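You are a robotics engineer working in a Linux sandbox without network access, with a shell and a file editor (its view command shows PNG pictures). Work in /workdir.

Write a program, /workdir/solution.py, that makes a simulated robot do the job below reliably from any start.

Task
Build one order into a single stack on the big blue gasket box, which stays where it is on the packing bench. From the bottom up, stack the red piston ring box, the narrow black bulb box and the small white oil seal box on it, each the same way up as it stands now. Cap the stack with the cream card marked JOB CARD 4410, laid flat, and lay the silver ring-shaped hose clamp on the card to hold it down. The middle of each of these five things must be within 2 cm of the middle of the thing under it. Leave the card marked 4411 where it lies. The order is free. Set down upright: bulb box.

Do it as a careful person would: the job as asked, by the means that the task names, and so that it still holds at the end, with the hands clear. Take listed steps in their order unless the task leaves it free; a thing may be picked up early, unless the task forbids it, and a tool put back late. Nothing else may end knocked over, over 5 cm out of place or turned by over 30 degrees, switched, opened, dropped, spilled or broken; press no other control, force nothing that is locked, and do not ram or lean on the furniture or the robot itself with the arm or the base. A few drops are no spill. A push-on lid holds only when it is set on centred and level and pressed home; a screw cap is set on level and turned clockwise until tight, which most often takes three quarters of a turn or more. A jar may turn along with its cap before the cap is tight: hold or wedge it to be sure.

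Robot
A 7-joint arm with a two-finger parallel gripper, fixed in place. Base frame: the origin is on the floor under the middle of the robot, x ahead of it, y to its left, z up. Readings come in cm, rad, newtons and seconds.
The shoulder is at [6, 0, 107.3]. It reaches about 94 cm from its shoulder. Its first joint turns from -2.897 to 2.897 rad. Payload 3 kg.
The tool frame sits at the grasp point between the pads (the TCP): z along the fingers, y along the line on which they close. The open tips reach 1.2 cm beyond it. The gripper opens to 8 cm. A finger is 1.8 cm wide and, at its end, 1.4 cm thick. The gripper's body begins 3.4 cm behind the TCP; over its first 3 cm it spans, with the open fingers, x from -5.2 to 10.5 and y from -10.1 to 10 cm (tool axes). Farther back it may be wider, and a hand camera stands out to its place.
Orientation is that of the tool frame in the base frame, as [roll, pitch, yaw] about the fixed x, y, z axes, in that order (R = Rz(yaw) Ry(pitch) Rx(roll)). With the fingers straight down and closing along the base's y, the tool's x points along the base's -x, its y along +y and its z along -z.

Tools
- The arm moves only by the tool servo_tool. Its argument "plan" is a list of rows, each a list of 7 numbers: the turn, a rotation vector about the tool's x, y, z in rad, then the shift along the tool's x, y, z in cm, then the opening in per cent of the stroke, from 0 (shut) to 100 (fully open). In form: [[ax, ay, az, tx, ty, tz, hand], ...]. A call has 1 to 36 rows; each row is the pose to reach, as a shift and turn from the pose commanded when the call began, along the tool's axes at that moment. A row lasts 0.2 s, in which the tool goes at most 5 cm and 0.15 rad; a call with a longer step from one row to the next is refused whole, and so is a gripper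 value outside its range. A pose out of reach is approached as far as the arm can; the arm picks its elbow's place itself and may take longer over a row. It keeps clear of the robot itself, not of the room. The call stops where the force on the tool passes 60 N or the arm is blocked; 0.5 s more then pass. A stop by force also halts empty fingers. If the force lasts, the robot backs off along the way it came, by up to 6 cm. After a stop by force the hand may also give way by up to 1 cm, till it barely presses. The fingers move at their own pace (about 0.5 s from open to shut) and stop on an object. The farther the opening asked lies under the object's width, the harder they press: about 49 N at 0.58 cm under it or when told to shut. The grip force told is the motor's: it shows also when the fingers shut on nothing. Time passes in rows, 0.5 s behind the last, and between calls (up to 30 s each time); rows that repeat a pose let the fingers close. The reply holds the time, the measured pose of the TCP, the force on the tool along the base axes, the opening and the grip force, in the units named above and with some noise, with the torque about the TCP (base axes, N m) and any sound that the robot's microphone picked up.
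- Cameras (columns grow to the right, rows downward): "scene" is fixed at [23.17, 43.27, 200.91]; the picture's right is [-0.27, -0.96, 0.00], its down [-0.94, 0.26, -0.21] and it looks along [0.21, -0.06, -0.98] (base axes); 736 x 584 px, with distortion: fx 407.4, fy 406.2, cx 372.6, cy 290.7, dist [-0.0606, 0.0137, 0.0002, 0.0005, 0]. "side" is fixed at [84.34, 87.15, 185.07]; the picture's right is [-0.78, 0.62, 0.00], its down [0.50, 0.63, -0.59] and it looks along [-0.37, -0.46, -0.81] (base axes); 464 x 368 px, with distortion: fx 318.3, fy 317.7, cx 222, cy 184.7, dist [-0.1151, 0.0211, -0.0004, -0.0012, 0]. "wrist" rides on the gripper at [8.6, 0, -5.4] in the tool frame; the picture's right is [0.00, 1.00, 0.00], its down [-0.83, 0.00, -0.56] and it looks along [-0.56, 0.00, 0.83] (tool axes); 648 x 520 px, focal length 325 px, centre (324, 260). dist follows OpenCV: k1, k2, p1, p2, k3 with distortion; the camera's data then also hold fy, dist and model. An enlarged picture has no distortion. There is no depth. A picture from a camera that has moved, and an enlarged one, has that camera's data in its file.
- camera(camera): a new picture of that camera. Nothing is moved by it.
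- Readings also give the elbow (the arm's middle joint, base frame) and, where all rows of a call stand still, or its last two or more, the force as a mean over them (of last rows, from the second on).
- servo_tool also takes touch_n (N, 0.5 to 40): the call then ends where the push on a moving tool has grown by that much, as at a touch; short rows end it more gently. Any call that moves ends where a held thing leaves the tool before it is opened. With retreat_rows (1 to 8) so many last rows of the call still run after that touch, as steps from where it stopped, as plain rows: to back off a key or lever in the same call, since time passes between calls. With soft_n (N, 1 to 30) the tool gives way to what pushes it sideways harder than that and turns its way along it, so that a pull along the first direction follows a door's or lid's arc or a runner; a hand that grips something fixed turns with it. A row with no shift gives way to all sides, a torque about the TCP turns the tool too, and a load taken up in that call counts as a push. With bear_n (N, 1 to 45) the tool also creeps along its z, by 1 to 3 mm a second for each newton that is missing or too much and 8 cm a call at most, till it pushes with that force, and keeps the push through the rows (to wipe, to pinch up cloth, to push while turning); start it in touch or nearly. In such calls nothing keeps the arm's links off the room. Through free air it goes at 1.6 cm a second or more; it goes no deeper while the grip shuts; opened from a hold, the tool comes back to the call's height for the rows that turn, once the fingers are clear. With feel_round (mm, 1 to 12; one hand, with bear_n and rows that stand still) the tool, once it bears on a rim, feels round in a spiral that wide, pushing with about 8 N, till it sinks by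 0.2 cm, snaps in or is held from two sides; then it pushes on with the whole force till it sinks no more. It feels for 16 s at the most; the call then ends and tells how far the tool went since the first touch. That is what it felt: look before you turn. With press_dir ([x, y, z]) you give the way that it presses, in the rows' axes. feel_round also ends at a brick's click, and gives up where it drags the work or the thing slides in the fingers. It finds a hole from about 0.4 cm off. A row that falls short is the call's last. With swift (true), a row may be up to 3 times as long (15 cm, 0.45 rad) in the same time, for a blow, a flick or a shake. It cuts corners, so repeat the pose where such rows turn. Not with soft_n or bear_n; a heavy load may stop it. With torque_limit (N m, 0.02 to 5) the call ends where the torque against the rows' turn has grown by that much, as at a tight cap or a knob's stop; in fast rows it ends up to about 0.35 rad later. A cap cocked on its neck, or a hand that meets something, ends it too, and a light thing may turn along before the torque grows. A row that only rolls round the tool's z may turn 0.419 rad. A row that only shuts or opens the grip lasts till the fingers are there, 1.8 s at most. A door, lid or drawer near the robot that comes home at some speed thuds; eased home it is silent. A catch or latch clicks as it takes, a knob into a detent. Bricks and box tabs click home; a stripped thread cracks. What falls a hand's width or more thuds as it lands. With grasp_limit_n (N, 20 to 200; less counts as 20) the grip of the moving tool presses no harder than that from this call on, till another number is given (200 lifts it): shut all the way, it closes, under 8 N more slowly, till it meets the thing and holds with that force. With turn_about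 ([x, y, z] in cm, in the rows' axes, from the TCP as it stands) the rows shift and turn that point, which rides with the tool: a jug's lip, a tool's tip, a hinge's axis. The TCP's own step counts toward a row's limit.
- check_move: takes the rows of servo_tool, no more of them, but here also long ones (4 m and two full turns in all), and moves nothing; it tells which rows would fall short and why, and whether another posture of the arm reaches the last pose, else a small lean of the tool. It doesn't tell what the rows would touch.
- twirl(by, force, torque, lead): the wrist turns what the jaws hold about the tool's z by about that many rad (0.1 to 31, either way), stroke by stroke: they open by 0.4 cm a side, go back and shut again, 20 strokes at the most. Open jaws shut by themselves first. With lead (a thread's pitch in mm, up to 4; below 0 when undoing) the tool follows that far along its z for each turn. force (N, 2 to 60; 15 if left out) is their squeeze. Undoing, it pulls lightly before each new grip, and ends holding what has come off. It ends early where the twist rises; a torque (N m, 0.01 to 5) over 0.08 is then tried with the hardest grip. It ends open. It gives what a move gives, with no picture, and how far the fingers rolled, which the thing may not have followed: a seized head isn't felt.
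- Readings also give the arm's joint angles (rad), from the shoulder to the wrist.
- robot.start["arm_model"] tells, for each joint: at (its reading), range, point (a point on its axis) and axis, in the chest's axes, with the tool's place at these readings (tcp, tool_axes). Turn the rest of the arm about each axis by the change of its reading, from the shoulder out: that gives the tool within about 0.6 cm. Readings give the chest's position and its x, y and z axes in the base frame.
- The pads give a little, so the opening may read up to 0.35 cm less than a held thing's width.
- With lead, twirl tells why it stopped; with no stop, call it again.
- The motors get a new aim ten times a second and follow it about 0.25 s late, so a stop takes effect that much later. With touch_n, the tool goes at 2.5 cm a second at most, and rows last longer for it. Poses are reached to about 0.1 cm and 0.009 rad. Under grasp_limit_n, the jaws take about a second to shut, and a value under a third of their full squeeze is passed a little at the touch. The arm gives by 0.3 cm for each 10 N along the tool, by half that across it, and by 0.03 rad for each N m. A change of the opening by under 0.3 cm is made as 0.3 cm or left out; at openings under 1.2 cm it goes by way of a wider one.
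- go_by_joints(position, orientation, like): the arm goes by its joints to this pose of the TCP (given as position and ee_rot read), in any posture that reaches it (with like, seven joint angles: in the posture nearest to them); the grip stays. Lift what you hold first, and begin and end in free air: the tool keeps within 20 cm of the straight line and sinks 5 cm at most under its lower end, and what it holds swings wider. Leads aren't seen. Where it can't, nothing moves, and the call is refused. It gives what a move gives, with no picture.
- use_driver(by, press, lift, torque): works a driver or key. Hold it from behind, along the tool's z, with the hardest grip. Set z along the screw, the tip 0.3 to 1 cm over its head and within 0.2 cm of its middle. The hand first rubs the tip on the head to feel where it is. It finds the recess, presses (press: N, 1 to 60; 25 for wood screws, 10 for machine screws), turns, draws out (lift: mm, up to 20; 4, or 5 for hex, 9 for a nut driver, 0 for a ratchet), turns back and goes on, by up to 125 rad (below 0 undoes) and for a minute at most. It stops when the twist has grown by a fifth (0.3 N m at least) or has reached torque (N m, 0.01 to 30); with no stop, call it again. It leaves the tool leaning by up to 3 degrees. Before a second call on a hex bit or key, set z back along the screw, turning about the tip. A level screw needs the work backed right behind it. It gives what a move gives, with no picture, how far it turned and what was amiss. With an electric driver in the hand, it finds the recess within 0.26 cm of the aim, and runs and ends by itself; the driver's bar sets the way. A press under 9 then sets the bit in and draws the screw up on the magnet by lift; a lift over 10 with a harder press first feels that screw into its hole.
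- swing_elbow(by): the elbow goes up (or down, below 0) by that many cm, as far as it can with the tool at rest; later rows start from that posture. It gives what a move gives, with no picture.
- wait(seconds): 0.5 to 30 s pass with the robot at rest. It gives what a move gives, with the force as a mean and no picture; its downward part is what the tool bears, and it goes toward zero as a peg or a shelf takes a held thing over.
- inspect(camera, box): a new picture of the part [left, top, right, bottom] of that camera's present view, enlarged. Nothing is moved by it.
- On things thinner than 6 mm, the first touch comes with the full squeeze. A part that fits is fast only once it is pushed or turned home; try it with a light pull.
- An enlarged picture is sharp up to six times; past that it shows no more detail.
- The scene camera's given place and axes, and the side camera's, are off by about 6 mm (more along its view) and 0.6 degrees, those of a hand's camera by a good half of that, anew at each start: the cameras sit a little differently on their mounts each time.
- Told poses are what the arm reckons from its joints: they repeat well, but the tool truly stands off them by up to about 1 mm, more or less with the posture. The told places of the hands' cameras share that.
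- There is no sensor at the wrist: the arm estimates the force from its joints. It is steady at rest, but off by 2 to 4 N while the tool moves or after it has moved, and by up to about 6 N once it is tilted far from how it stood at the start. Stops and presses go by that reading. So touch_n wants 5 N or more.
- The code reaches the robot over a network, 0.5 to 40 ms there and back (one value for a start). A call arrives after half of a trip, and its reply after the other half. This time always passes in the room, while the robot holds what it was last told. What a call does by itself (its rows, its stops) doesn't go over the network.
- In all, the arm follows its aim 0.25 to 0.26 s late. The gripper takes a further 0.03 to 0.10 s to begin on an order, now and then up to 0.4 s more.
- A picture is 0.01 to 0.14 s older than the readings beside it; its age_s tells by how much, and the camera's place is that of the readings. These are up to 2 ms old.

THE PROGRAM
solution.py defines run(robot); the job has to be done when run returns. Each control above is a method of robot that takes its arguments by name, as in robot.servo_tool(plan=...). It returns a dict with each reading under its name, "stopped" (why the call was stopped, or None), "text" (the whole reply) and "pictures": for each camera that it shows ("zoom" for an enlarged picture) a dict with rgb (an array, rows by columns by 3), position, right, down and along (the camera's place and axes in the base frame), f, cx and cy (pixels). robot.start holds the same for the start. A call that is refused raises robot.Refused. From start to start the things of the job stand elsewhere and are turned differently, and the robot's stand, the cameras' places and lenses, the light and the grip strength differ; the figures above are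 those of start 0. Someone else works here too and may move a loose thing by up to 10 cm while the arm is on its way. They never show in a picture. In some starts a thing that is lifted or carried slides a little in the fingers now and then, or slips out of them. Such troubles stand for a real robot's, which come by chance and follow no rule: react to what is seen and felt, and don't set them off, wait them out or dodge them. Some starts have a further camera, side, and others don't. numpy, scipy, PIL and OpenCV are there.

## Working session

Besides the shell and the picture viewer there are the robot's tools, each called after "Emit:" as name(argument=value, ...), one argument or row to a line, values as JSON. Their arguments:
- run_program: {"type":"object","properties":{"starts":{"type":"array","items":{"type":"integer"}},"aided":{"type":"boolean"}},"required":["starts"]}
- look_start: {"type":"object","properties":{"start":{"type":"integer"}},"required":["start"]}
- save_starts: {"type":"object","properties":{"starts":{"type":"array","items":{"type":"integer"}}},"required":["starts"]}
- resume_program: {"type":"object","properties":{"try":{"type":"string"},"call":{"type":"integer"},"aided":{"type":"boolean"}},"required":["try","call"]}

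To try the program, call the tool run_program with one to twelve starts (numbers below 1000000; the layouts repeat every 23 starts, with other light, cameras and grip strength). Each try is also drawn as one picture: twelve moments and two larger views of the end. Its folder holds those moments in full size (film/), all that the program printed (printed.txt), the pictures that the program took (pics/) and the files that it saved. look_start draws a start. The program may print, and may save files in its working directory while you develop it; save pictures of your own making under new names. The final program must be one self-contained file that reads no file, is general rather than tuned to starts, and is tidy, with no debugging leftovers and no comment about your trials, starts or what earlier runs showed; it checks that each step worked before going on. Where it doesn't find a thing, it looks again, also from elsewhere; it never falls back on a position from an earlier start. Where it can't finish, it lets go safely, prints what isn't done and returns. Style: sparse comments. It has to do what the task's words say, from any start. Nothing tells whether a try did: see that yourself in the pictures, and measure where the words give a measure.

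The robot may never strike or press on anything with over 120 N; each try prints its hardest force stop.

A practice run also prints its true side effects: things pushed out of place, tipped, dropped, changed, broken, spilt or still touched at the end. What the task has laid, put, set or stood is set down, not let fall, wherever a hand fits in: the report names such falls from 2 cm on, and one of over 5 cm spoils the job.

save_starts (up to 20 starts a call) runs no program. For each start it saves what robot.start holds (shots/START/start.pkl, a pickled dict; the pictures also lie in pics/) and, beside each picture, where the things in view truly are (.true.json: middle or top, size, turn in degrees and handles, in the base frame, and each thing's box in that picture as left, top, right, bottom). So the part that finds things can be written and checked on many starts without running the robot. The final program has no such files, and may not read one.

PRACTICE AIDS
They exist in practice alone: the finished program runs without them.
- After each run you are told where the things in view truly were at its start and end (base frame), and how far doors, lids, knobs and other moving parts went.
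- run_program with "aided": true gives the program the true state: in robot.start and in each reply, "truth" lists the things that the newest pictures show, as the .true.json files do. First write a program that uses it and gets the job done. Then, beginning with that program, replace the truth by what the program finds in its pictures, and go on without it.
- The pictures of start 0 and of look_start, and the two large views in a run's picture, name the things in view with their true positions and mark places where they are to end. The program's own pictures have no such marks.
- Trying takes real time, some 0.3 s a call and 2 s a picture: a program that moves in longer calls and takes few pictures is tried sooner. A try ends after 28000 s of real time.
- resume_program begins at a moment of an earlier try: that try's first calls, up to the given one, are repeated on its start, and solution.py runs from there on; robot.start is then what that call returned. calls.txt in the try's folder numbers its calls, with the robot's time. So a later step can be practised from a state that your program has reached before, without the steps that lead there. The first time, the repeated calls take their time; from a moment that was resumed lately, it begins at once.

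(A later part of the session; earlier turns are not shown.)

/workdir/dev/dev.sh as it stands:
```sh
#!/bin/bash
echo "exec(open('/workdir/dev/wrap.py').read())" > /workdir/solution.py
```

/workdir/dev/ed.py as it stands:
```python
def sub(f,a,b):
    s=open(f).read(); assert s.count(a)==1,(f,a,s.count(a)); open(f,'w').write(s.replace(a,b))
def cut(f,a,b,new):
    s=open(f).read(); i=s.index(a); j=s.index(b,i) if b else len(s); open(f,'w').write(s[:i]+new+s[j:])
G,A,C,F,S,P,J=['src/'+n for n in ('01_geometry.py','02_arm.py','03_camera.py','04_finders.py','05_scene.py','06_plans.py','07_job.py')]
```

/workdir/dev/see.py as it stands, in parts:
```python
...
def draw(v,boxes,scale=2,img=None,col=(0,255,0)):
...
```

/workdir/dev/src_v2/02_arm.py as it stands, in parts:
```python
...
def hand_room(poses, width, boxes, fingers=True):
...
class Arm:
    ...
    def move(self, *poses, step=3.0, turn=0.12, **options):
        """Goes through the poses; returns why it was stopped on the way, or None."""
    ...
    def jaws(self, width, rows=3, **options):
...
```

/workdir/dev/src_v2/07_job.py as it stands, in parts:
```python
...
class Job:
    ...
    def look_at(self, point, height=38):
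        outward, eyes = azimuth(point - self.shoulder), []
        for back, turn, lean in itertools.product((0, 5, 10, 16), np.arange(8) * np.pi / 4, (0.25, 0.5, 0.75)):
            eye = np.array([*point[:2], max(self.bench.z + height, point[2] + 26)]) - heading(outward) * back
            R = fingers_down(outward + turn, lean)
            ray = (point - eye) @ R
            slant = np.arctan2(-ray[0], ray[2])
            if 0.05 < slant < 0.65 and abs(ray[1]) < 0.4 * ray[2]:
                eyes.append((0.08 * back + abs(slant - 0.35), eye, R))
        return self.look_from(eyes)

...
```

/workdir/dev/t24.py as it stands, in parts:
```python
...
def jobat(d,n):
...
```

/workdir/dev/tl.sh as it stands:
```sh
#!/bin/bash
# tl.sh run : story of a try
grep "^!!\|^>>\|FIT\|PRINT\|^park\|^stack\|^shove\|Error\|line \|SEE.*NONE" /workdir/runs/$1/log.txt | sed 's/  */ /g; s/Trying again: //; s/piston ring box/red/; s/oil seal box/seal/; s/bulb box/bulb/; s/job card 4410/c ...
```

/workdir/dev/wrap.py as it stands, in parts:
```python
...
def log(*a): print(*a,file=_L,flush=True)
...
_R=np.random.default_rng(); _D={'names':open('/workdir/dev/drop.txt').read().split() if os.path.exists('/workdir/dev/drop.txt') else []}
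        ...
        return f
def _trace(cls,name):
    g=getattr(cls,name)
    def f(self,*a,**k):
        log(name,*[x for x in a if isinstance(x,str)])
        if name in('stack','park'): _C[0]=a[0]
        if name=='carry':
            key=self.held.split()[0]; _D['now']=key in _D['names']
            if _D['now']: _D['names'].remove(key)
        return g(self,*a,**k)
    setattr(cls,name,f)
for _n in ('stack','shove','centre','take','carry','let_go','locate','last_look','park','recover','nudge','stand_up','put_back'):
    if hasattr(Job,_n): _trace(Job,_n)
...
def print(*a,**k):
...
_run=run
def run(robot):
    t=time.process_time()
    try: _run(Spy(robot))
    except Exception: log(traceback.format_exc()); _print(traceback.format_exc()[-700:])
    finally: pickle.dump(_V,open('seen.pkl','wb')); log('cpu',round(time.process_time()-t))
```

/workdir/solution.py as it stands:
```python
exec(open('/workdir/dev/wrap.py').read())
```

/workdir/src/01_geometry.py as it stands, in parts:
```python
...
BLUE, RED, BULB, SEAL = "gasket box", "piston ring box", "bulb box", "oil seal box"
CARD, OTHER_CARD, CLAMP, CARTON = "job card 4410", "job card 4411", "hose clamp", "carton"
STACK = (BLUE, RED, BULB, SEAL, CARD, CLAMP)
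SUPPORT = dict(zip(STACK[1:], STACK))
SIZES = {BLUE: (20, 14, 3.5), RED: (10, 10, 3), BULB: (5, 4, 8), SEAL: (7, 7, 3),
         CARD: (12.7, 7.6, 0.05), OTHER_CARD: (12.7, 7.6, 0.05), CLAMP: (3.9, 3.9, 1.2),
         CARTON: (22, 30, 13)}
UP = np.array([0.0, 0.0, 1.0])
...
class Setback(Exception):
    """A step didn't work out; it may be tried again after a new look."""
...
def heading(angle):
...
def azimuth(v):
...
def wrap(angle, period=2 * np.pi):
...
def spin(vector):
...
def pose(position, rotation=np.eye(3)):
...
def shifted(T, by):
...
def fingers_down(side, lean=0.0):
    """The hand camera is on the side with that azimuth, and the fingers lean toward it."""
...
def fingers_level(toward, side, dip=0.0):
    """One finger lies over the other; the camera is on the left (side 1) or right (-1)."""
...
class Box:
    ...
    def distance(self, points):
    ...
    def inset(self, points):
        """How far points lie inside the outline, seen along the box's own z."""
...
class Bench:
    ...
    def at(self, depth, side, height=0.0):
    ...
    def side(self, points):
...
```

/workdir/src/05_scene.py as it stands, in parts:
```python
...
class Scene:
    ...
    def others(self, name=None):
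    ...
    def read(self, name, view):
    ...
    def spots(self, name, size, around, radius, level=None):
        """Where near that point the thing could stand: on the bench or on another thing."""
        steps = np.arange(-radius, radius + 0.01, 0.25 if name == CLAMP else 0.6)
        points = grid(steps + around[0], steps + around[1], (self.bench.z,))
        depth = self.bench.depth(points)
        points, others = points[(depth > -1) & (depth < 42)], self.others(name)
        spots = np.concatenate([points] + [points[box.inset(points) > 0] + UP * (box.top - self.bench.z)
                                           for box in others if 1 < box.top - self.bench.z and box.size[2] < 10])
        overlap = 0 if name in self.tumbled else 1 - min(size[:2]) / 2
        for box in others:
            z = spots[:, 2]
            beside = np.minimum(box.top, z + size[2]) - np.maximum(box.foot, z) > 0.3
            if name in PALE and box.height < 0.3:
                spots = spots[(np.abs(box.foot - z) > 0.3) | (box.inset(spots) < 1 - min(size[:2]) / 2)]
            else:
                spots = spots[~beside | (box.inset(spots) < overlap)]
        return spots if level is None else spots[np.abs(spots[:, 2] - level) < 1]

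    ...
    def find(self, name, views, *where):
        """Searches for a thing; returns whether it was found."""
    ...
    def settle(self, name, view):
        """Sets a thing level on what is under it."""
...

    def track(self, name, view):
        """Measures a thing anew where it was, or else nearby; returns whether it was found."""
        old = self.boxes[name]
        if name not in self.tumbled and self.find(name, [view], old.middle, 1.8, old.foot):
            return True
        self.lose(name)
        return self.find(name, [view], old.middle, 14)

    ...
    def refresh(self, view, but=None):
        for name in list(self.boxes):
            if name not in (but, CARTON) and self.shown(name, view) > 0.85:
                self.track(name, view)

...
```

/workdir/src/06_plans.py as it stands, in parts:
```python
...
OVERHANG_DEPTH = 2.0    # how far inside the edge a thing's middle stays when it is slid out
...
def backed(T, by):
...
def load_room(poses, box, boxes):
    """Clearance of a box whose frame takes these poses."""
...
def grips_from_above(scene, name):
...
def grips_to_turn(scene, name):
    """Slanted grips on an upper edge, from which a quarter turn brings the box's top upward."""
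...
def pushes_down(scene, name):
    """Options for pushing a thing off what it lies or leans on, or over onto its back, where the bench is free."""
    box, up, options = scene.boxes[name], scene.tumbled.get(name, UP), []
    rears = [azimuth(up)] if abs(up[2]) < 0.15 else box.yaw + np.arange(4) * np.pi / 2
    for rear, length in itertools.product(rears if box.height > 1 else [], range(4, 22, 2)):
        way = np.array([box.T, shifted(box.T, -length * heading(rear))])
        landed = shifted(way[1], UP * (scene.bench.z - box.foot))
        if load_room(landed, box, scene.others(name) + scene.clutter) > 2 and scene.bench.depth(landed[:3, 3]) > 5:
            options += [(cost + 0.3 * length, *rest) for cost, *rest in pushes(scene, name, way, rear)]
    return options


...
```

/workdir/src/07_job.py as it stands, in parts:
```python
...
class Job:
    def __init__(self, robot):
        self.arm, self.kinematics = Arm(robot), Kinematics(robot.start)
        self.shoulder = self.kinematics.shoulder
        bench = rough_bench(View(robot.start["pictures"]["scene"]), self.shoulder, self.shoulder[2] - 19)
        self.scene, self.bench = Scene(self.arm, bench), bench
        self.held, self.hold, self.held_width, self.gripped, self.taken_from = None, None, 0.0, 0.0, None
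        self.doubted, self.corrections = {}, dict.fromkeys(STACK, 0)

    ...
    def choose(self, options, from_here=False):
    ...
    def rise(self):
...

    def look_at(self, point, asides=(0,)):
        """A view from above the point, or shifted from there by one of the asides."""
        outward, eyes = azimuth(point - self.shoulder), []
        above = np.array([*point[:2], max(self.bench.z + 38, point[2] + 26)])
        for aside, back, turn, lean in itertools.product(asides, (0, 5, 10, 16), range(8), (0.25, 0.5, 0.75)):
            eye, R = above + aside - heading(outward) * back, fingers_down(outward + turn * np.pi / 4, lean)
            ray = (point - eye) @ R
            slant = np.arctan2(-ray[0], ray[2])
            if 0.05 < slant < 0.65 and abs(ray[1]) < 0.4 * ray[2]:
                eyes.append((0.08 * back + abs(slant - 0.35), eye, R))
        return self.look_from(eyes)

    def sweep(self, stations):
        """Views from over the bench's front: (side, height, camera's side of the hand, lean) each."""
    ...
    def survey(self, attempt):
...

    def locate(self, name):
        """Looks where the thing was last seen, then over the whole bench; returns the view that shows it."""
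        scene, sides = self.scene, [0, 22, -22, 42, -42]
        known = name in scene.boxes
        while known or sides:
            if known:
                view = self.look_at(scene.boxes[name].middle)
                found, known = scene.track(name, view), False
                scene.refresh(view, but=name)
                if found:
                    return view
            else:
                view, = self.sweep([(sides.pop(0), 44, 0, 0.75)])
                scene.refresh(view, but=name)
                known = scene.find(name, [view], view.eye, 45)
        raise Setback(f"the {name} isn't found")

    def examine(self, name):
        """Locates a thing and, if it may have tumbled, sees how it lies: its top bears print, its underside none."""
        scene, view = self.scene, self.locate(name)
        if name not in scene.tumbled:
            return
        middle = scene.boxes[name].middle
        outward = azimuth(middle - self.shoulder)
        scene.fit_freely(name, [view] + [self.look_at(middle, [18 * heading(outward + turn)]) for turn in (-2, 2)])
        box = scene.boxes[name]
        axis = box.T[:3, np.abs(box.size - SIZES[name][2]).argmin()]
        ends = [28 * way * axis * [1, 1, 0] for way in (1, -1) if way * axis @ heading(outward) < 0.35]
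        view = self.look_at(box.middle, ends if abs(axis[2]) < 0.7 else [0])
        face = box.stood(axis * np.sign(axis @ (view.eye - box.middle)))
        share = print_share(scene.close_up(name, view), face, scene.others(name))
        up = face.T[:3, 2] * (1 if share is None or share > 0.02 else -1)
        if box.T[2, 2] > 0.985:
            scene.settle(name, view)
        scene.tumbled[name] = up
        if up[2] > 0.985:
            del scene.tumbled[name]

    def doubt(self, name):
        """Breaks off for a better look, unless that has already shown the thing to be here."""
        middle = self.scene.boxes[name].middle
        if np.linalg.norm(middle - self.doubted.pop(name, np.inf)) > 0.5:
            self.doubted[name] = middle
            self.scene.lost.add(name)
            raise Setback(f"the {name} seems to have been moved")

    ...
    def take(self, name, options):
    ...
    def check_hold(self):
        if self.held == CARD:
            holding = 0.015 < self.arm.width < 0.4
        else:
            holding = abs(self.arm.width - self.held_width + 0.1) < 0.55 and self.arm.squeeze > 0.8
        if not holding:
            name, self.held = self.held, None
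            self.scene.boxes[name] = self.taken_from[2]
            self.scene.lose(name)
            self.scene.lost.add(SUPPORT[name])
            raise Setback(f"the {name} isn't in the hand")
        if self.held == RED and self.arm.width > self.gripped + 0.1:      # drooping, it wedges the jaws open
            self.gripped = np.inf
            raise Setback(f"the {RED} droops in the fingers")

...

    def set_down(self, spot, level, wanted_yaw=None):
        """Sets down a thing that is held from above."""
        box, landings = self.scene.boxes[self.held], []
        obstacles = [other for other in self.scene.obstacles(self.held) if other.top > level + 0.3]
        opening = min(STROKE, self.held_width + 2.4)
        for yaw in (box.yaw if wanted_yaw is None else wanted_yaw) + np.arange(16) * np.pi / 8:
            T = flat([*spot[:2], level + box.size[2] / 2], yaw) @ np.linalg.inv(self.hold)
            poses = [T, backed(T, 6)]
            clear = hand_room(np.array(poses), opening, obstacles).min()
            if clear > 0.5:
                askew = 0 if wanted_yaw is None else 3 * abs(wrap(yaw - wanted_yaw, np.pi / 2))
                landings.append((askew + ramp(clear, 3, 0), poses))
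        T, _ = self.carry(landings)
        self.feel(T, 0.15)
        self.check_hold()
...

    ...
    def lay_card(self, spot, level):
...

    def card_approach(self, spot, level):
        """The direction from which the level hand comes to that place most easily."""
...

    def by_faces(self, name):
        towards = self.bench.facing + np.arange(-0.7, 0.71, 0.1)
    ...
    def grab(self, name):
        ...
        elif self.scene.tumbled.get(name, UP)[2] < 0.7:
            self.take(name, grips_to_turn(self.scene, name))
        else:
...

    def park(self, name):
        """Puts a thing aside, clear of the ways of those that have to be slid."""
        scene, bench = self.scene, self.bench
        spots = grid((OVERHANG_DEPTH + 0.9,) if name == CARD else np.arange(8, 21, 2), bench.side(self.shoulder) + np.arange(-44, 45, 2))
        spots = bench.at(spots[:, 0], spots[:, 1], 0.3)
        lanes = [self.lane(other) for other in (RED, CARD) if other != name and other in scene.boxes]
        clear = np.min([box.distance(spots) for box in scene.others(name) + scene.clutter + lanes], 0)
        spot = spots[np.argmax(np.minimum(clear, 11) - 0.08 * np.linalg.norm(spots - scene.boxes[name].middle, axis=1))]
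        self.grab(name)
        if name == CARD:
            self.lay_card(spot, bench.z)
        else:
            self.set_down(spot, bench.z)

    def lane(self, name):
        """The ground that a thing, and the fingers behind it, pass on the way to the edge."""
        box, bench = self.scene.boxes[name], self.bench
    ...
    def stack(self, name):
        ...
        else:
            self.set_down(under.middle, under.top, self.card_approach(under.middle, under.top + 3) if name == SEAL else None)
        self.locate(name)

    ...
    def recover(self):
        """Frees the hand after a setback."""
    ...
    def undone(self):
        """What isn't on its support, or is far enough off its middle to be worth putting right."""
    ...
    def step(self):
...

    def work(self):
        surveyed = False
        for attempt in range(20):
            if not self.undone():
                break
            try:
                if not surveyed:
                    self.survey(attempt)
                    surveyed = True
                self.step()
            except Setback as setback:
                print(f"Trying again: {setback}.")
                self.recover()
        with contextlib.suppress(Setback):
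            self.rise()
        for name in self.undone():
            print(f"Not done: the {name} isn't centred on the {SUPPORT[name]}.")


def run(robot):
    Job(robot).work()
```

View /workdir/v/a.png

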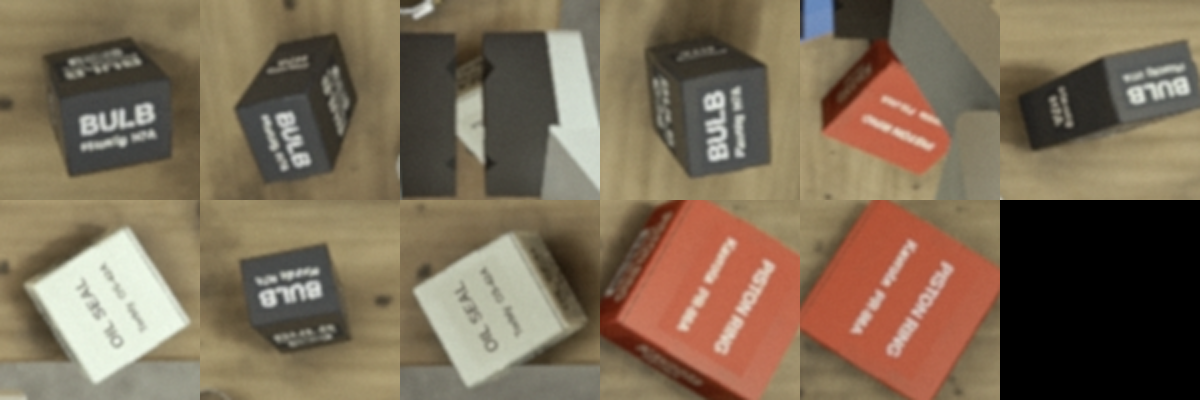

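```bash
cd /workdir && python - <<'E'
import sys; sys.path.insert(0,'dev')
from ed import *
cut(J,'''        if box.T[2, 2] > 0.985:''','''    def doubt''','''        scene.tumbled[name] = up
        if box.height < box.size[2] + 2.2:
            scene.settle(name, view)
            if up[2] > 0.7:
                del scene.tumbled[name]

''')
sub(J,'''            self.take(name, grips_to_turn(self.scene, name))''','''            plain = [(cost + 5, *rest) for cost, *rest in grips_from_above(self.scene, name)]
            self.take(name, grips_to_turn(self.scene, name) + plain)''')
sub(P,'abs(up[2]) < 0.15','abs(up[2]) < 0.3')
W='dev/wrap.py'
cut(W,'''        if name=='carry':''','''        return g(self''','''        if name=='carry':
            key=[x for x in _D['names'] if x.split(':')[0]==self.held.split()[0]]
            if key:
                _D['names'].remove(key[0]); mode=_R.choice(key[0].split(':')[1:] or ['row']); _D['now']=mode=='row'
                if mode!='row': _stage(self,mode)
''')
sub(W,'''def _trace(''','''def _stage(J,mode):
    a,n,b=J.arm,J.held,J.bench; B=J.scene.boxes[BLUE]; box=J.scene.boxes[n]; T=a.pose; log('!! STAGE',n,mode); faces=n in(RED,CARD)
    g=b.at(np.arange(9,21.)[:,None],b.side(J.shoulder)+np.arange(-40,40.),.3).reshape(-1,3)
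    cl=np.min([x.distance(g) for x in J.scene.others(n)+J.scene.clutter if mode!='lean' or B.inset(x.middle)<0],0)
    sc=np.minimum(cl,10)-.1*np.linalg.norm(g-box.middle,axis=1)-(9*abs(B.inset(g)+(3 if faces else 1.5)) if mode=='lean' else 0)
    spot=g[sc.argmax()]; R=np.eye(3)
    if mode=='flip': R=spin(T[:3,2]*2.5*-np.sign(a.joints[6])) if faces else spin(T[:3,1]*1.3*np.sign(np.cross(T[:3,1],T[:3,0])[2]))
    if mode=='side': R=spin(T[:3,2]*np.pi/2*np.sign(np.cross(T[:3,2],T[:3,0])[2]))
    h={'lean':11 if faces else 8+box.size[2]/2,'flip':12,'side':7}[mode]
    E=pose(spot+UP*h,R@box.T[:3,:3])@np.linalg.inv(J.hold)
    a.move(shifted(T,UP*14),shifted(E,UP*(T[2,3]+14-E[2,3])),E); a.jaws(8); a.move(backed(a.pose,4)); J.check_hold()
def _trace(''')
E
echo "piston:flip:lean bulb:flip:lean oil:flip:lean job:flip:lean" > dev/drop.txt; cat dev/mont.py
```

```text
import sys,cv2,numpy as np,glob
# mont.py dir cols width name...
d,cols,w=sys.argv[1],int(sys.argv[2]),int(sys.argv[3]); ims=[]
for n in sys.argv[4:]:
    for f in sorted(glob.glob(f'{d}/{n}*.png')):
        im=cv2.resize(cv2.imread(f),(w,w*4//5),interpolation=cv2.INTER_AREA); cv2.putText(im,f.split('/')[-1][:-4],(4,14),0,.45,(0,255,255),1); ims.append(im)
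while len(ims)%cols: ims.append(ims[0]*0)
cv2.imwrite('/workdir/v/a.png',np.vstack([np.hstack(ims[i:i+cols]) for i in range(0,len(ims),cols)]))
```

Emit:
run_program(
  starts=[132,133,134,135],
  aided=true,
)

```text
start 132: the program ran to its end; ended at 971 s after 485 calls; force stops 0; side effects: bulb box tipped; bulb box was dropped, not set down; bulb box was let fall 10 cm into its place; picture: runs/059_start132/film.png
truly, at the start (base frame, cm): piston ring box middle [66.3, -46.1, 90.2], turned 152.0 degrees; gasket set box middle [67.7, -27.0, 90.5], turned -157.0 degrees; bulb box middle [74.5, 18.8, 92.7], turned 66.0 degrees; oil seal box middle [56.3, 11.5, 90.2], turned 39.0 degrees; job card middle [63.9, 30.2, 88.8], turned -83.0 degrees; hose clamp middle [55.8, 0.4, 89.3], turned -59.0 degrees
truly, at the end (base frame, cm): piston ring box middle [67.4, -26.9, 93.7], turned 114.0 degrees; gasket set box middle [67.7, -27.0, 90.5], turned -157.0 degrees; bulb box middle [66.0, -10.8, 90.7], turned 19.0 degrees; oil seal box middle [56.3, 11.5, 90.2], turned 39.0 degrees; job card middle [63.9, 30.2, 88.8], turned -83.0 degrees; hose clamp middle [55.8, 0.4, 89.3], turned -59.0 degrees; shipping box middle [89.5, 0.0, 95.2], turned -83.0 degrees; tested stamp middle [90.0, 30.2, 92.6], turned -83.0 degrees
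truly, parts that move: label printer print button slides from 0 (shut) to 6 (open) mm: -0 at the start, -0 to -0 on the way, -0 at the end; label printer lid turns from 0 (shut) to 95 (open) degrees: -0 at the start, -0 to -0 on the way, -0 at the end; packing bench top centre drawer slides from 0 (shut) to 400 (open) mm: 0 at the start, 0 to 0 on the way, 0 at the end; packing bench middle centre drawer slides from 0 (shut) to 400 (open) mm: 0 at the start, 0 to 0 on the way, 0 at the end; packing bench bottom centre drawer slides from 0 (shut) to 400 (open) mm: 0 at the start, 0 to 0 on the way, 0 at the end; second right small parts cabinet drawer slides from 0 (shut) to 125 (open) mm: 0 at the start, 0 to 0 on the way, 0 at the end; third right small parts cabinet drawer slides from 0 (shut) to 125 (open) mm: 0 at the start, 0 to 0 on the way, 0 at the end; bottom right small parts cabinet drawer slides from 0 (shut) to 125 (open) mm: 0 at the start, 0 to 0 on the way, 0 at the end
Trying again: the piston ring box isn't in the hand.
Trying again: the piston ring box seems to have been moved.
Trying again: the bulb box isn't in the hand.
Trying again: no way to take the bulb box.
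Trying again: no way to take the bulb box.
Trying again: no way to take the bulb box.
Trying again: no way to take the bulb box.
Trying again: no way to take the bulb box.
Trying again: no way to take the bulb box.
Trying again: no way to take the bulb box.
Trying again: no way to take the bulb box.
Trying again: no way to take the bulb box.
Trying again: no way to take the bulb box.
Trying again: no way to take the bulb box.
Trying again: no way to take the bulb box.
Trying again: no way to take the bulb box.
Trying again: no way to take the bulb box.
Trying again: no way to take the bulb box.
Not done: the bulb box isn't centred on the piston ring box.
Not done: the oil seal box isn't centred on the bulb box.
Not done: the job card 4410 isn't centred on the oil seal box.
Not done: the hose clamp isn't centred on the job card 4410.

start 133: the program ran to its end; ended at 1228 s after 789 calls; force stops 0; side effects: none; picture: runs/059_start133/film.png
truly, at the start (base frame, cm): piston ring box middle [85.0, 10.1, 89.2], turned 159.0 degrees; gasket set box middle [61.8, 28.3, 89.4], turned -81.0 degrees; bulb box middle [32.2, 56.1, 91.7], turned 54.0 degrees; oil seal box middle [41.2, 39.6, 89.2], turned 171.0 degrees; job card middle [34.2, 64.2, 87.7], turned -45.0 degrees; hose clamp middle [53.8, 53.2, 88.3], turned 14.0 degrees
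truly, at the end (base frame, cm): piston ring box middle [61.6, 29.2, 92.6], turned 96.0 degrees; gasket set box middle [61.7, 28.3, 89.4], turned -81.0 degrees; bulb box middle [61.6, 29.2, 98.1], turned 32.0 degrees; oil seal box middle [61.5, 29.3, 103.6], turned 66.0 degrees; job card middle [61.6, 29.5, 105.2], turned -3.0 degrees; hose clamp middle [42.8, 58.9, 88.3], turned 14.0 degrees; shipping box middle [73.1, 56.4, 94.2], turned -45.0 degrees
truly, parts that move: label printer print button slides from 0 (shut) to 6 (open) mm: -0 at the start, -0 to -0 on the way, -0 at the end; label printer lid turns from 0 (shut) to 95 (open) degrees: -0 at the start, -0 to -0 on the way, -0 at the end; packing bench top centre drawer slides from 0 (shut) to 400 (open) mm: 0 at the start, 0 to 0 on the way, 0 at the end; packing bench middle centre drawer slides from 0 (shut) to 400 (open) mm: 0 at the start, 0 to 0 on the way, 0 at the end; packing bench bottom centre drawer slides from 0 (shut) to 400 (open) mm: 0 at the start, 0 to 0 on the way, 0 at the end; packing bench top left drawer slides from 0 (shut) to 400 (open) mm: 0 at the start, 0 to 0 on the way, 0 at the end; packing bench middle left drawer slides from 0 (shut) to 400 (open) mm: 0 at the start, 0 to 0 on the way, 0 at the end
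Trying again: the piston ring box isn't in the hand.
Trying again: the bulb box isn't in the hand.
Trying again: the oil seal box isn't in the hand.
Trying again: the oil seal box seems to have been moved.
Trying again: the job card 4410 isn't in the hand.
Trying again: the hose clamp seems to have been moved.
Not done: the hose clamp isn't centred on the job card 4410.

start 134: the program ran to its end; ended at 829 s after 471 calls; force stops 0; side effects: bulb box tipped; bulb box was dropped, not set down; bulb box was let fall 10 cm into its place; picture: runs/059_start134/film.png
truly, at the start (base frame, cm): piston ring box middle [69.7, 16.8, 90.0], turned 84.0 degrees; gasket set box middle [49.2, 29.2, 90.2], turned -82.0 degrees; bulb box middle [31.6, 67.5, 92.5], turned 5.0 degrees; oil seal box middle [30.1, 40.2, 90.0], turned 114.0 degrees; job card middle [24.3, 62.5, 88.5], turned -45.0 degrees; hose clamp middle [34.2, 57.8, 89.1], turned -19.0 degrees; job card middle [12.3, 74.6, 88.5], turned -45.0 degrees
truly, at the end (base frame, cm): piston ring box middle [48.9, 29.4, 93.5], turned -86.0 degrees; gasket set box middle [49.2, 29.2, 90.2], turned -82.0 degrees; bulb box middle [46.0, 46.3, 90.5], turned 2.0 degrees; oil seal box middle [30.1, 40.2, 90.0], turned 114.0 degrees; job card middle [24.3, 62.5, 88.5], turned -45.0 degrees; hose clamp middle [34.2, 57.8, 89.1], turned -19.0 degrees
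truly, parts that move: label printer print button slides from 0 (shut) to 6 (open) mm: -0 at the start, -0 to -0 on the way, -0 at the end; label printer lid turns from 0 (shut) to 95 (open) degrees: -0 at the start, -0 to -0 on the way, -0 at the end; packing bench top centre drawer slides from 0 (shut) to 400 (open) mm: 0 at the start, 0 to 0 on the way, 0 at the end
Trying again: the piston ring box isn't in the hand.
Trying again: the bulb box isn't in the hand.
Trying again: no way to take the bulb box.
Trying again: no way to a lookout.
Trying again: no way to take the bulb box.
Trying again: no way to take the bulb box.
Trying again: no way to take the bulb box.
Trying again: no way to take the bulb box.
Trying again: no way to take the bulb box.
Trying again: no way to take the bulb box.
Trying again: no way to take the bulb box.
Trying again: no way to take the bulb box.
Trying again: no way to take the bulb box.
Trying again: no way to take the bulb box.
Trying again: no way to take the bulb box.
Trying again: no way to take the bulb box.
Trying again: no way to take the bulb box.
Trying again: no way to take the bulb box.
Not done: the bulb box isn't centred on the piston ring box.
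Not done: the oil seal box isn't centred on the bulb box.
Not done: the job card 4410 isn't centred on the oil seal box.
Not done: the hose clamp isn't centred on the job card 4410.

start 135: the program ran to its end; ended at 733 s after 526 calls; force stops 0; side effects: ring box on the floor; ring box was dropped, not set down; picture: runs/059_start135/film.png
truly, at the start (base frame, cm): piston ring box middle [78.2, 10.1, 88.9], turned -84.0 degrees; gasket set box middle [59.2, 31.9, 89.2], turned 121.0 degrees; bulb box middle [24.0, 65.4, 91.4], turned -138.0 degrees; oil seal box middle [29.4, 53.4, 88.9], turned -68.0 degrees; job card middle [19.9, 75.0, 87.4], turned -47.0 degrees; hose clamp middle [31.9, 63.7, 88.0], turned -109.0 degrees; shipping box middle [58.5, 65.7, 93.9], turned -47.0 degrees
truly, at the end (base frame, cm): piston ring box middle [59.0, -14.6, 0.9], turned 57.0 degrees; gasket set box middle [59.2, 31.9, 89.2], turned 121.0 degrees; bulb box middle [24.0, 65.4, 91.4], turned -138.0 degrees; oil seal box middle [29.4, 53.4, 88.9], turned -68.0 degrees; job card middle [19.9, 75.0, 87.4], turned -47.0 degrees; hose clamp middle [31.9, 63.7, 88.0], turned -109.0 degrees
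truly, parts that move: packing bench top centre drawer slides from 0 (shut) to 400 (open) mm: 0 at the start, 0 to 0 on the way, 0 at the end; label printer print button slides from 0 (shut) to 6 (open) mm: -0 at the start, -0 to -0 on the way, -0 at the end; label printer lid turns from 0 (shut) to 95 (open) degrees: -0 at the start, -0 to -0 on the way, -0 at the end; packing bench top right drawer slides from 0 (shut) to 400 (open) mm: 0 at the start, 0 to 0 on the way, 0 at the end; parcel scale platform slides from -1 (shut) to 8 (open) mm: -0 at the start, -0 to -0 on the way, -0 at the end; packing bench middle right drawer slides from 0 (shut) to 400 (open) mm: 0 at the start, 0 to 0 on the way, 0 at the end
Trying again: the piston ring box isn't in the hand.
Trying again: the piston ring box isn't found.
Trying again: the piston ring box isn't found.
Trying again: the piston ring box isn't found.
Trying again: the piston ring box isn't found.
Trying again: the piston ring box isn't found.
Trying again: the piston ring box isn't found.
Trying again: the piston ring box isn't found.
Trying again: the piston ring box isn't found.
Trying again: the piston ring box isn't found.
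Trying again: the piston ring box isn't found.
Trying again: the piston ring box isn't found.
Trying again: the piston ring box isn't found.
Trying again: the piston ring box isn't found.
Trying again: the piston ring box isn't found.
Trying again: the piston ring box isn't found.
Trying again: the piston ring box isn't found.
Trying again: the piston ring box isn't found.
Trying again: the piston ring box isn't found.
Trying again: the piston ring box isn't found.
Not done: the piston ring box isn't centred on the gasket box.
Not done: the bulb box isn't centred on the piston ring box.
Not done: the oil seal box isn't centred on the bulb box.
Not done: the job card 4410 isn't centred on the oil seal box.
Not done: the hose clamp isn't centred on the job card 4410.
```

```bash
cd /workdir; for s in 132 134; do echo == $s; dev/tl.sh 059_start$s 26 | grep -v "^stack\|SEE"; done; echo == 133;  dev/tl.sh 059_start133 90 | grep -v "^stack\|SEE"
```

```text
== 132
shove red
!! STAGE red lean
>> the red isn't in the hand.
 FIT red [ 64.55 -15.83 92.22] [10. 10. 3.] tilt 19 truth ([64.5, -15.8, 92.2], 19) 15s
 PRINT 0.142 [-0.12 0.29 0.95]
shove red
>> the red seems to have been moved.
 FIT red [ 64.57 -15.85 92.22] [10. 10. 3.] tilt 18 truth ([64.5, -15.8, 92.2], 19) 12s
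 PRINT 0.143 [-0.12 0.29 0.95]
shove red
 FIT red [ 64.62 -13.43 90.39] [10. 10. 3.] tilt 3 truth ([64.6, -13.3, 90.2], 0) 11s
 PRINT 0.143 [-0.01 0.05 1. ]
      2 shove red
!! STAGE bulb lean
>> the bulb isn't in the hand.
 FIT bulb [89.98 31.01 89.74] [3.83 8. 4.89] tilt 42 truth ([66.0, -10.8, 90.7], 90) 13s
 PRINT 0.093 [-0.32 0.77 0.55]
park bulb
>> no way to take the bulb.
 FIT bulb [90.72 31.3 90.04] [3.83 8. 4.89] tilt 15 truth ([66.0, -10.8, 90.7], 90) 13s
== 134
shove red
!! STAGE red flip
>> the red isn't in the hand.
 FIT red [73.86 6.83 93.57] [3. 9.9 9.97] tilt 1 truth ([73.9, 6.8, 93.5], 90) 14s
 PRINT 0.147 [-0.77 -0.63 -0. ]
shove red
 FIT red [78.91 10.91 90.24] [9.9 9.97 3. ] tilt 2 truth ([78.9, 10.9, 90.0], 0) 11s
 PRINT 0.135 [-0.02 -0.02 1. ]
      2 shove red
!! STAGE bulb lean
>> the bulb isn't in the hand.
 FIT bulb [45.82 46.27 90.78] [8. 4.9 3.84] tilt 6 truth ([46.0, 46.3, 90.5], 90) 12s
 PRINT 0.011 [ 0.04 -1. 0. ]
park bulb
>> no way to take the bulb.
 FIT bulb [45.83 46.3 90.65] [8. 4.9 3.84] tilt 6 truth ([46.0, 46.3, 90.5], 90) 12s
>> no way to a lookout.
 FIT bulb [45.81 46.25 90.78] [8. 4.9 3.84] tilt 7 truth ([46.0, 46.3, 90.5], 90) 12s
 PRINT 0.008 [ 0.04 -1. -0.01]
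park bulb
>> no way to take the bulb.
 FIT bulb [45.83 46.22 90.76] [8. 4.9 3.84] tilt 4 truth ([46.0, 46.3, 90.5], 90) 15s
== 133
shove red
!! STAGE red lean
>> the red isn't in the hand.
 FIT red [78.97 20.81 89.13] [10. 10. 3.] tilt 1 truth ([78.9, 20.8, 89.2], 0) 15s
 PRINT 0.144 [ 0.01 -0.01 1. ]
shove red
!! STAGE bulb flip
>> the bulb isn't in the hand.
 FIT bulb [41.9 52.23 89.69] [8. 4.93 3.86] tilt 2 truth ([42.0, 52.2, 89.7], 90) 11s
 PRINT 0.451 [-0.81 0.59 0.03]
park bulb
 FIT bulb [43.82 51.6 91.62] [4.93 3.86 8. ] tilt 0 truth ([43.9, 51.6, 91.7], 0) 11s
 PRINT 0.448 [-0. 0.01 1. ]
!! STAGE seal flip
>> the seal isn't in the hand.
 FIT seal [45.21 45.04 91.28] [3. 7. 7.02] tilt 1 truth ([45.3, 45.0, 91.2], 90) 7s
 PRINT 0.0 [-0.06 -1. -0. ]
park seal
 FIT seal [43.58 43.11 91.28] [3. 7. 7.02] tilt 2 truth ([43.7, 43.2, 91.2], 90) 6s
 PRINT 0.0 [-0.05 -1. 0.03]
park seal
 FIT seal [43.73 43.13 91.24] [3. 7. 7.02] tilt 1 truth ([43.8, 43.2, 91.2], 90) 6s
 PRINT 0.0 [-0.05 -1. 0.01]
park seal
 FIT seal [43.7 43.38 91.23] [3. 7. 7.02] tilt 1 truth ([43.8, 43.3, 91.2], 90) 6s
 PRINT 0.0 [-0.05 -1. -0.03]
park seal
 FIT seal [43.71 43.13 91.25] [3. 7. 7.02] tilt 1 truth ([43.8, 43.2, 91.2], 90) 5s
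 PRINT 0.0 [-0.04 -1. 0.02]
park seal
>> the seal seems to have been moved.
 FIT seal [43.68 43.17 91.28] [3. 7. 7.02] tilt 1 truth ([43.8, 43.2, 91.2], 90) 7s
 PRINT 0.0 [-0.04 -1. 0.01]
park seal
 FIT seal [43.57 43.25 89.15] [7. 7.02 3. ] tilt 1 truth ([43.6, 43.2, 89.2], 0) 6s
 PRINT 0.155 [-0.01 0.01 1. ]
shove card
!! STAGE card lean
>> the card isn't in the hand.
 FIT card [49.85 40.91 87.74] [12.79 7.68 0.05] tilt 0 truth ([49.9, 40.9, 87.7], 0) 2s
 PRINT 0.141 [0. 0.01 1. ]
park clamp
>> the clamp seems to have been moved.
park clamp
      2 shove card
>> Not done: the clamp isn't centred on the card.
```

```bash
cd /workdir && cat dev/t24.py; grep -n "view\|no way" runs/059_start134/log.txt | sed -n 36,46p | tr '\n' ' '; grep -B8 -m1 "no way to take" runs/059_start134/log.txt | cut -c1-200;  grep -B8 -m1 "a lookout" runs/059_start134/log.txt | cut -c1-200
```

```text
__name__='x'
exec(open('/workdir/dev/t21.py').read()); exec(open('/workdir/dev/t20.py').read())
def jobat(d,n):
    J=job(int(d.split('start')[1])%23); v,sc,tr=seen('runs/'+d)(n); sc.arm=J.arm; J.scene=sc; J.bench=sc.bench; return J,v,tr
210:   #215 view 213:   #219 view 217:>> Trying again: no way to take the bulb box. 221:   #224 view 223:   #228 view 225:   #232 view 227:>> Trying again: no way to a lookout. 231:   #237 view 233:   #241 view 235:   #245 view 238:   #249 view    #212 go_by t=380 n=0 p=[ 26.66  53.06 116.63] F=[ 3.  1. -1.] w=7.99 g=0 
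   #215 view
   FIT bulb box [45.82 46.27 90.78] [8.   4.9  3.84] tilt 6 truth ([46.0, 46.3, 90.5], 90) 12s
   #216 go_by t=397 n=0 p=[ 47.1   15.73 116.65] F=[ 1.  2. -1.] w=7.99 g=0 
   #219 view
   PRINT 0.011433238056349531 [ 0.04 -1.    0.  ]
park bulb box
take bulb box
>> Trying again: no way to take the bulb box.
locate bulb box
   #221 go_by t=401 n=0 p=[ 51.22  41.84 119.11] F=[-0.  0.  3.] w=7.99 g=0 
   #224 view
   #225 go_by t=405 n=0 p=[ 55.41  28.11 116.66] F=[-0.  1.  1.] w=7.99 g=0 
   #228 view
   #229 go_by t=410 n=0 p=[ 26.72  53.   116.65] F=[ 1.  2. -0.] w=7.99 g=0 
   #232 view
   FIT bulb box [45.83 46.3  90.65] [8.   4.9  3.84] tilt 6 truth ([46.0, 46.3, 90.5], 90) 12s
>> Trying again: no way to a lookout.
```

```bash
cd /workdir && cat > dev/t42.py <<'E'
exec(open('/workdir/dev/t24.py').read())
J,v,tr=jobat('059_start134',224); sc=J.scene
for n,b in sc.boxes.items(): print(n,b.middle,b.size,round(b.yaw,2),round(float(load_room(sc.boxes[BULB].T,sc.boxes[BULB],[b])),1))
print(len(grips_from_above(sc,BULB)))
box=sc.boxes[BULB]
for k in range(4):
  for lean in (0,.4,-.4):
    T = box.T @ pose(UP * (box.size[2] / 2 - 2.6 + 2.3 * abs(lean)), fingers_down(k*np.pi/2, lean)); T[2,3]=max(T[2,3],box.foot+1.65)
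    if k%2==0: print(k,lean,{n[:4]:round(float(hand_room(T,6.1,[b])),1) for n,b in sc.boxes.items() if hand_room(T,6.1,[b])<3})
cv2.imwrite('v/a.png',draw(v,sc.boxes.values(),1))
E
python dev/t42.py
```

```text
carton [63.06 54.4  94.87] [22. 30. 13.] 0.78 2.3
gasket box [49.11 29.22 90.22] [19.95 13.9   3.5 ] 1.72 3.2
piston ring box [48.85 29.34 93.47] [9.9  9.97 3.  ] 0.07 8.1
job card 4410 [24.22 62.49 88.49] [12.73  7.65  0.05] 2.35 15.8
job card 4411 [12.23 74.56 88.49] [12.7   7.6   0.05] 2.35 32.8
oil seal box [30.07 40.17 89.97] [6.94 6.96 3.  ] 0.43 9.8
bulb box [45.94 46.37 90.39] [8.   4.9  3.84] 1.61 -0.0
hose clamp [33.68 58.01 89.07] [3.9 3.9 1.2] -0.52 10.3
0
0 0 {'cart': -2.1, 'bulb': 0.6}
0 0.4 {'cart': -0.6, 'gask': 1.2, 'bulb': 0.6}
0 -0.4 {'cart': -4.7, 'bulb': 0.6}
2 0 {'cart': -2.1, 'gask': 2.0, 'pist': 1.1, 'bulb': 0.6}
2 0.4 {'cart': -4.7, 'bulb': 0.6}
2 -0.4 {'cart': -0.6, 'gask': -1.5, 'pist': -0.9, 'bulb': 0.6}
```

View /workdir/v/a.png

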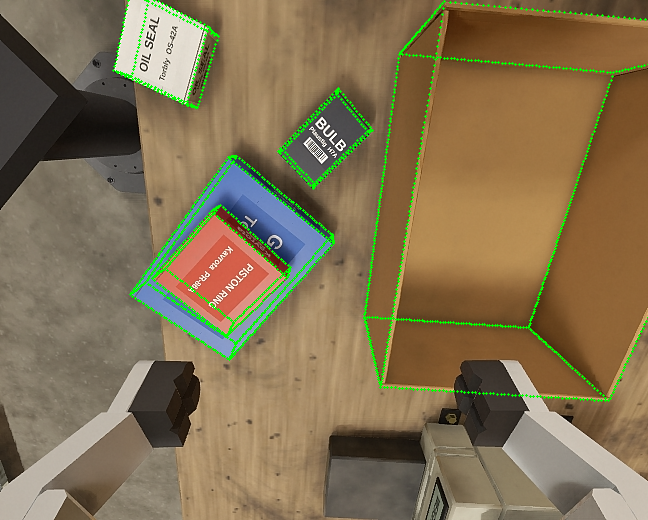

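```bash
cd /workdir && python - <<'E'
import sys; sys.path.insert(0,'dev')
from ed import *
cut(J,'''    def locate(self''','''    def examine''','''    def locate(self, name):
        """Looks where the thing was last felt or seen, then over the whole bench; returns the view that shows it."""
        scene, sides = self.scene, [0, 22, -22, 42, -42]
        places = [scene.boxes[name].middle] if name in scene.boxes else []
        places += [self.slipped_at.pop(name)] if name in self.slipped_at else []
        while places or sides:
            if places:
                view = self.look_at(places[-1])
                found = scene.track(name, view, places.pop())
                scene.refresh(view, but=name)
                if found:
                    return view
            else:
                view, = self.sweep([(sides.pop(0), 44, 0, 0.75)])
                scene.refresh(view, but=name)
                if scene.find(name, [view], view.eye, 45):
                    places.append(scene.boxes[name].middle)
        raise Setback(f"the {name} isn't found")

''')
sub(S,'''    def track(self, name, view):
        """Measures a thing anew where it was, or else nearby; returns whether it was found."""''','''    def track(self, name, view, around):
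        """Measures a thing anew where it was, or else near that point; returns whether it was found."""''')
sub(S,'self.find(name, [view], old.middle, 14)','self.find(name, [view], around, 16)')
sub(S,'self.track(name, view)','self.track(name, view, self.boxes[name].middle)')
sub(S,'''        points, others = points[(depth > -1) & (depth < 42)], self.others(name)
''','''        free = np.all([depth > -1, depth < 38] + [box.inset(points) < 0 for box in self.clutter], 0)
        points, others = points[free], self.others(name)
''')
sub(J,'''        self.doubted, self.corrections = {}, dict.fromkeys(STACK, 0)''','''        self.doubted, self.slipped_at, self.corrections = {}, {}, dict.fromkeys(STACK, 0)''')
sub(J,'''            self.scene.boxes[name] = self.taken_from[2]
''','''            self.scene.boxes[name] = self.taken_from[2]
            self.slipped_at[name] = np.array([*(self.arm.pose @ self.hold)[:2, 3], self.bench.z])
''')
sub(J,'''        ends = [28 * way * axis * [1, 1, 0] for way in (1, -1) if way * axis @ heading(outward) < 0.35]
        view = self.look_at(box.middle, ends if abs(axis[2]) < 0.7 else [0])
''','''        end = heading(azimuth(axis)) * -np.sign(axis @ heading(outward))
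        view = self.look_at(box.middle, 22 * end * (abs(axis[2]) < 0.7))
''')
sub(J,'[18 * heading(outward + turn)])','18 * heading(outward + turn))')
sub(J,'''asides=(0,)):
        """A view from above the point, or shifted from there by one of the asides."""''','''aside=0):
        """A view from above the point, or from aside of there."""''')
sub(J,'for aside, back, turn, lean in itertools.product(asides, (0','for back, turn, lean in itertools.product((0')
sub(J,'share > 0.02','share > 0.05')
sub(J,'''    def set_down(self, spot, level, wanted_yaw=None):
        """Sets down a thing that is held from above."""''','''    def set_down(self, spot, level, yaws=()):
        """Sets down a thing that is held from above, if it can with one of these yaws."""''')
sub(J,'''(box.yaw if wanted_yaw is None else wanted_yaw) + np.arange(16)''','''next(iter(yaws), box.yaw) + np.arange(16)''')
sub(J,'''0 if wanted_yaw is None else 3 * abs(wrap(yaw - wanted_yaw, np.pi / 2))''','''3 * min((abs(wrap(yaw - wanted)) for wanted in yaws), default=0)''')
cut(J,'''    def card_approach''','''    def by_faces''','''    def yaws_under_card(self, spot, level):
        """The yaws that put a box square to the direction from which the level hand comes there most easily."""
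        options = [(0, [pose([*(spot - heading(toward) * 5.5)[:2], level], fingers_level(toward, side))], toward)
                   for toward in self.bench.facing + np.arange(-1.2, 0.1, 0.15) for side in (1, -1)]
        return [toward + k * np.pi / 2 for _, _, toward, _ in self.choose(options)[:1] for k in range(4)]

''')
sub(J,'''            self.set_down(under.middle, under.top, self.card_approach(under.middle, under.top + 3) if name == SEAL else None)
''','''            yaws = self.yaws_under_card(under.middle, under.top + SIZES[SEAL][2]) if name == SEAL else ()
            self.set_down(under.middle, under.top, yaws)
''')
cut(J,'''    def park(self''','''    def lane''','''    def park(self, name):
        """Puts a thing on a free spot, clear of the ways of those that have to be slid."""
        scene, bench = self.scene, self.bench
        depths = np.array([OVERHANG_DEPTH + 0.9]) if name == CARD else np.arange(8, 21, 2)
        spots = bench.at(depths[:, None], bench.side(self.shoulder) + np.arange(-44, 45, 2), 0.3).reshape(-1, 3)
        lanes = [self.lane(other) for other in (RED, CARD) if other != name]
        clear = np.min([box.distance(spots) for box in scene.others(name) + scene.clutter + lanes], 0)
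        spot = spots[np.argmax(np.minimum(clear, 11) - 0.08 * np.linalg.norm(spots - scene.boxes[name].middle, axis=1))]
        self.grab(name)
        if name == CARD:
            self.lay_card(spot, bench.z)
        else:
            top = scene.tumbled.get(name, UP) @ scene.boxes[name].T[:3, :3]
            self.set_down(spot, bench.z, [azimuth(-bench.inward) - azimuth(top)] if abs(top[2]) < 0.7 else ())

''')
cut(J,'''    def work(self''','''def run(''','''    def work(self):
        surveyed, setbacks = False, 0
        for attempt in range(30):
            if not self.undone() or setbacks > 7:
                break
            try:
                if not surveyed:
                    self.survey(attempt)
                    surveyed = True
                self.step()
                setbacks = 0
            except Setback as setback:
                print(f"Setback: {setback}.")
                setbacks += 1
                self.recover()
        with contextlib.suppress(Setback):
            self.rise()
        for name in self.undone():
            print(f"Not done: the {name} isn't seen to lie upright and centred on the {SUPPORT[name]}.")


''')
W='dev/wrap.py'
sub(W,'np.arange(9,21.)','np.arange(12,18.)')
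sub(W,'*2.5*-np','*2.9*-np')
sub(W,"'flip':12,","'flip':13 if faces else 9,")
sub(W,"a.move(shifted(T,UP*14),","a.move(shifted(T,UP*14),shifted(T,UP*14+8*b.inward*faces),")
E
sed -i 's/s\/Trying again: \/\//s\/Setback: \/\//' dev/tl.sh; echo "piston:flip:flip:lean oil:flip:lean:lean job:flip:lean" > dev/drop.txt
```

```text
(no output)
```

Emit:
resume_program(
  try="057_start123",
  call=77,
  aided=true,
)

```text
start 123: the program ran to its end; ended at 129 s after 0 calls; force stops 0; side effects: ring box tipped; ring box was dropped, not set down; piston ring box was let fall 10 cm into its place; picture: runs/060_start123/film.png
truly, at the start (base frame, cm): piston ring box middle [75.5, 10.3, 88.6], turned -174.0 degrees; gasket set box middle [61.0, 23.8, 88.8], turned -117.0 degrees; bulb box middle [50.9, 45.4, 91.1], turned 140.0 degrees; oil seal box middle [29.9, 49.6, 88.6], turned 71.0 degrees; job card middle [36.1, 61.1, 87.1], turned -51.0 degrees; hose clamp middle [41.1, 46.4, 87.7], turned 160.0 degrees
truly, at the end (base frame, cm): 
truly, parts that move: label printer print button slides from 0 (shut) to 6 (open) mm: -0 at the start, -0 to -0 on the way, -0 at the end; label printer lid turns from 0 (shut) to 95 (open) degrees: -0 at the start, -0 to -0 on the way, -0 at the end; packing bench top centre drawer slides from 0 (shut) to 400 (open) mm: 0 at the start, 0 to 0 on the way, 0 at the end; packing bench middle centre drawer slides from 0 (shut) to 400 (open) mm: 0 at the start, 0 to 0 on the way, 0 at the end; packing bench bottom centre drawer slides from 0 (shut) to 400 (open) mm: 0 at the start, 0 to 0 on the way, 0 at the end
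Traceback (most recent call last):
  File "<string>", line 97, in run
  File "/workdir/src/07_job.py", line 472, in run
    Job(robot).work()
    ~~~^^^^^^^
  File "/workdir/src/07_job.py", line 13, in __init__
    bench = rough_bench(View(robot.start["pictures"]["scene"]), self.shoulder, self.shoulder[2] - 19)
                             ~~~~~~~~~~~~~~~~~~~~~~~^^^^^^^^^
KeyError: 'scene'
```

```bash
cd /workdir && grep -n "left the tool" runs/050_start111/log.txt runs/047_start97/log.txt | cut -c1-170 | grep servo; printf 'def run(robot):\n    robot.wait(seconds=1)\n' > solution.py
```

```text
runs/050_start111/log.txt:100:   #102 servo t=167 n=23 p=[ 31.    65.92 103.72] F=[-1.  1. -1.] w=3.93 g=0 T[30.6, 67.3, 92.5] y8 t0 STOP stopped in row 4: the held thing
runs/047_start97/log.txt:181:   #178 servo t=270 n=11 p=[39.65 67.89 93.9 ] F=[1. 2. 0.] w=0.94 g=0 T[38.4, 71.4, 87.9] y-86 t0 STOP stopped in row 7: the held thing left
```

Emit:
resume_program(
  try="050_start111",
  call=104,
)

```text
start 111: the program ran to its end; ended at 171 s after 1 calls; force stops 0; side effects: bulb box was let fall 4 cm into its place; picture: runs/061_start111/film.png
truly, at the start (base frame, cm): piston ring box middle [69.7, 16.8, 90.0], turned 84.0 degrees; gasket set box middle [49.2, 29.2, 90.2], turned -82.0 degrees; bulb box middle [31.6, 67.5, 92.5], turned 5.0 degrees; oil seal box middle [30.1, 40.2, 90.0], turned 114.0 degrees; job card middle [24.3, 62.5, 88.5], turned -45.0 degrees; hose clamp middle [34.2, 57.8, 89.1], turned -19.0 degrees
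truly, at the end (base frame, cm): piston ring box middle [49.1, 29.1, 93.5], turned 105.0 degrees; gasket set box middle [49.2, 29.3, 90.2], turned -82.0 degrees; bulb box middle [30.6, 67.3, 92.5], turned 8.0 degrees; oil seal box middle [30.1, 40.2, 90.0], turned 114.0 degrees; job card middle [24.3, 62.5, 88.5], turned -45.0 degrees; hose clamp middle [34.2, 57.8, 89.1], turned -19.0 degrees; tested stamp middle [44.9, 78.6, 92.4], turned -45.0 degrees; scrap stamp middle [38.6, 85.0, 92.4], turned -45.0 degrees; job card middle [12.3, 74.6, 88.5], turned -45.0 degrees; shipping box middle [63.1, 54.4, 95.0], turned -45.0 degrees
truly, parts that move: label printer print button slides from 0 (shut) to 6 (open) mm: -0 at the start, -0 to -0 on the way, -0 at the end; label printer lid turns from 0 (shut) to 95 (open) degrees: -0 at the start, -0 to -0 on the way, -0 at the end; packing bench top centre drawer slides from 0 (shut) to 400 (open) mm: 0 at the start, 0 to 0 on the way, 0 at the end; packing bench middle centre drawer slides from 0 (shut) to 400 (open) mm: 0 at the start, 0 to 0 on the way, 0 at the end; packing bench bottom centre drawer slides from 0 (shut) to 400 (open) mm: 0 at the start, 0 to 0 on the way, 0 at the end; packing bench top left drawer slides from 0 (shut) to 400 (open) mm: 0 at the start, 0 to 0 on the way, 0 at the end; packing bench middle left drawer slides from 0 (shut) to 400 (open) mm: 0 at the start, 0 to 0 on the way, 0 at the end
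```

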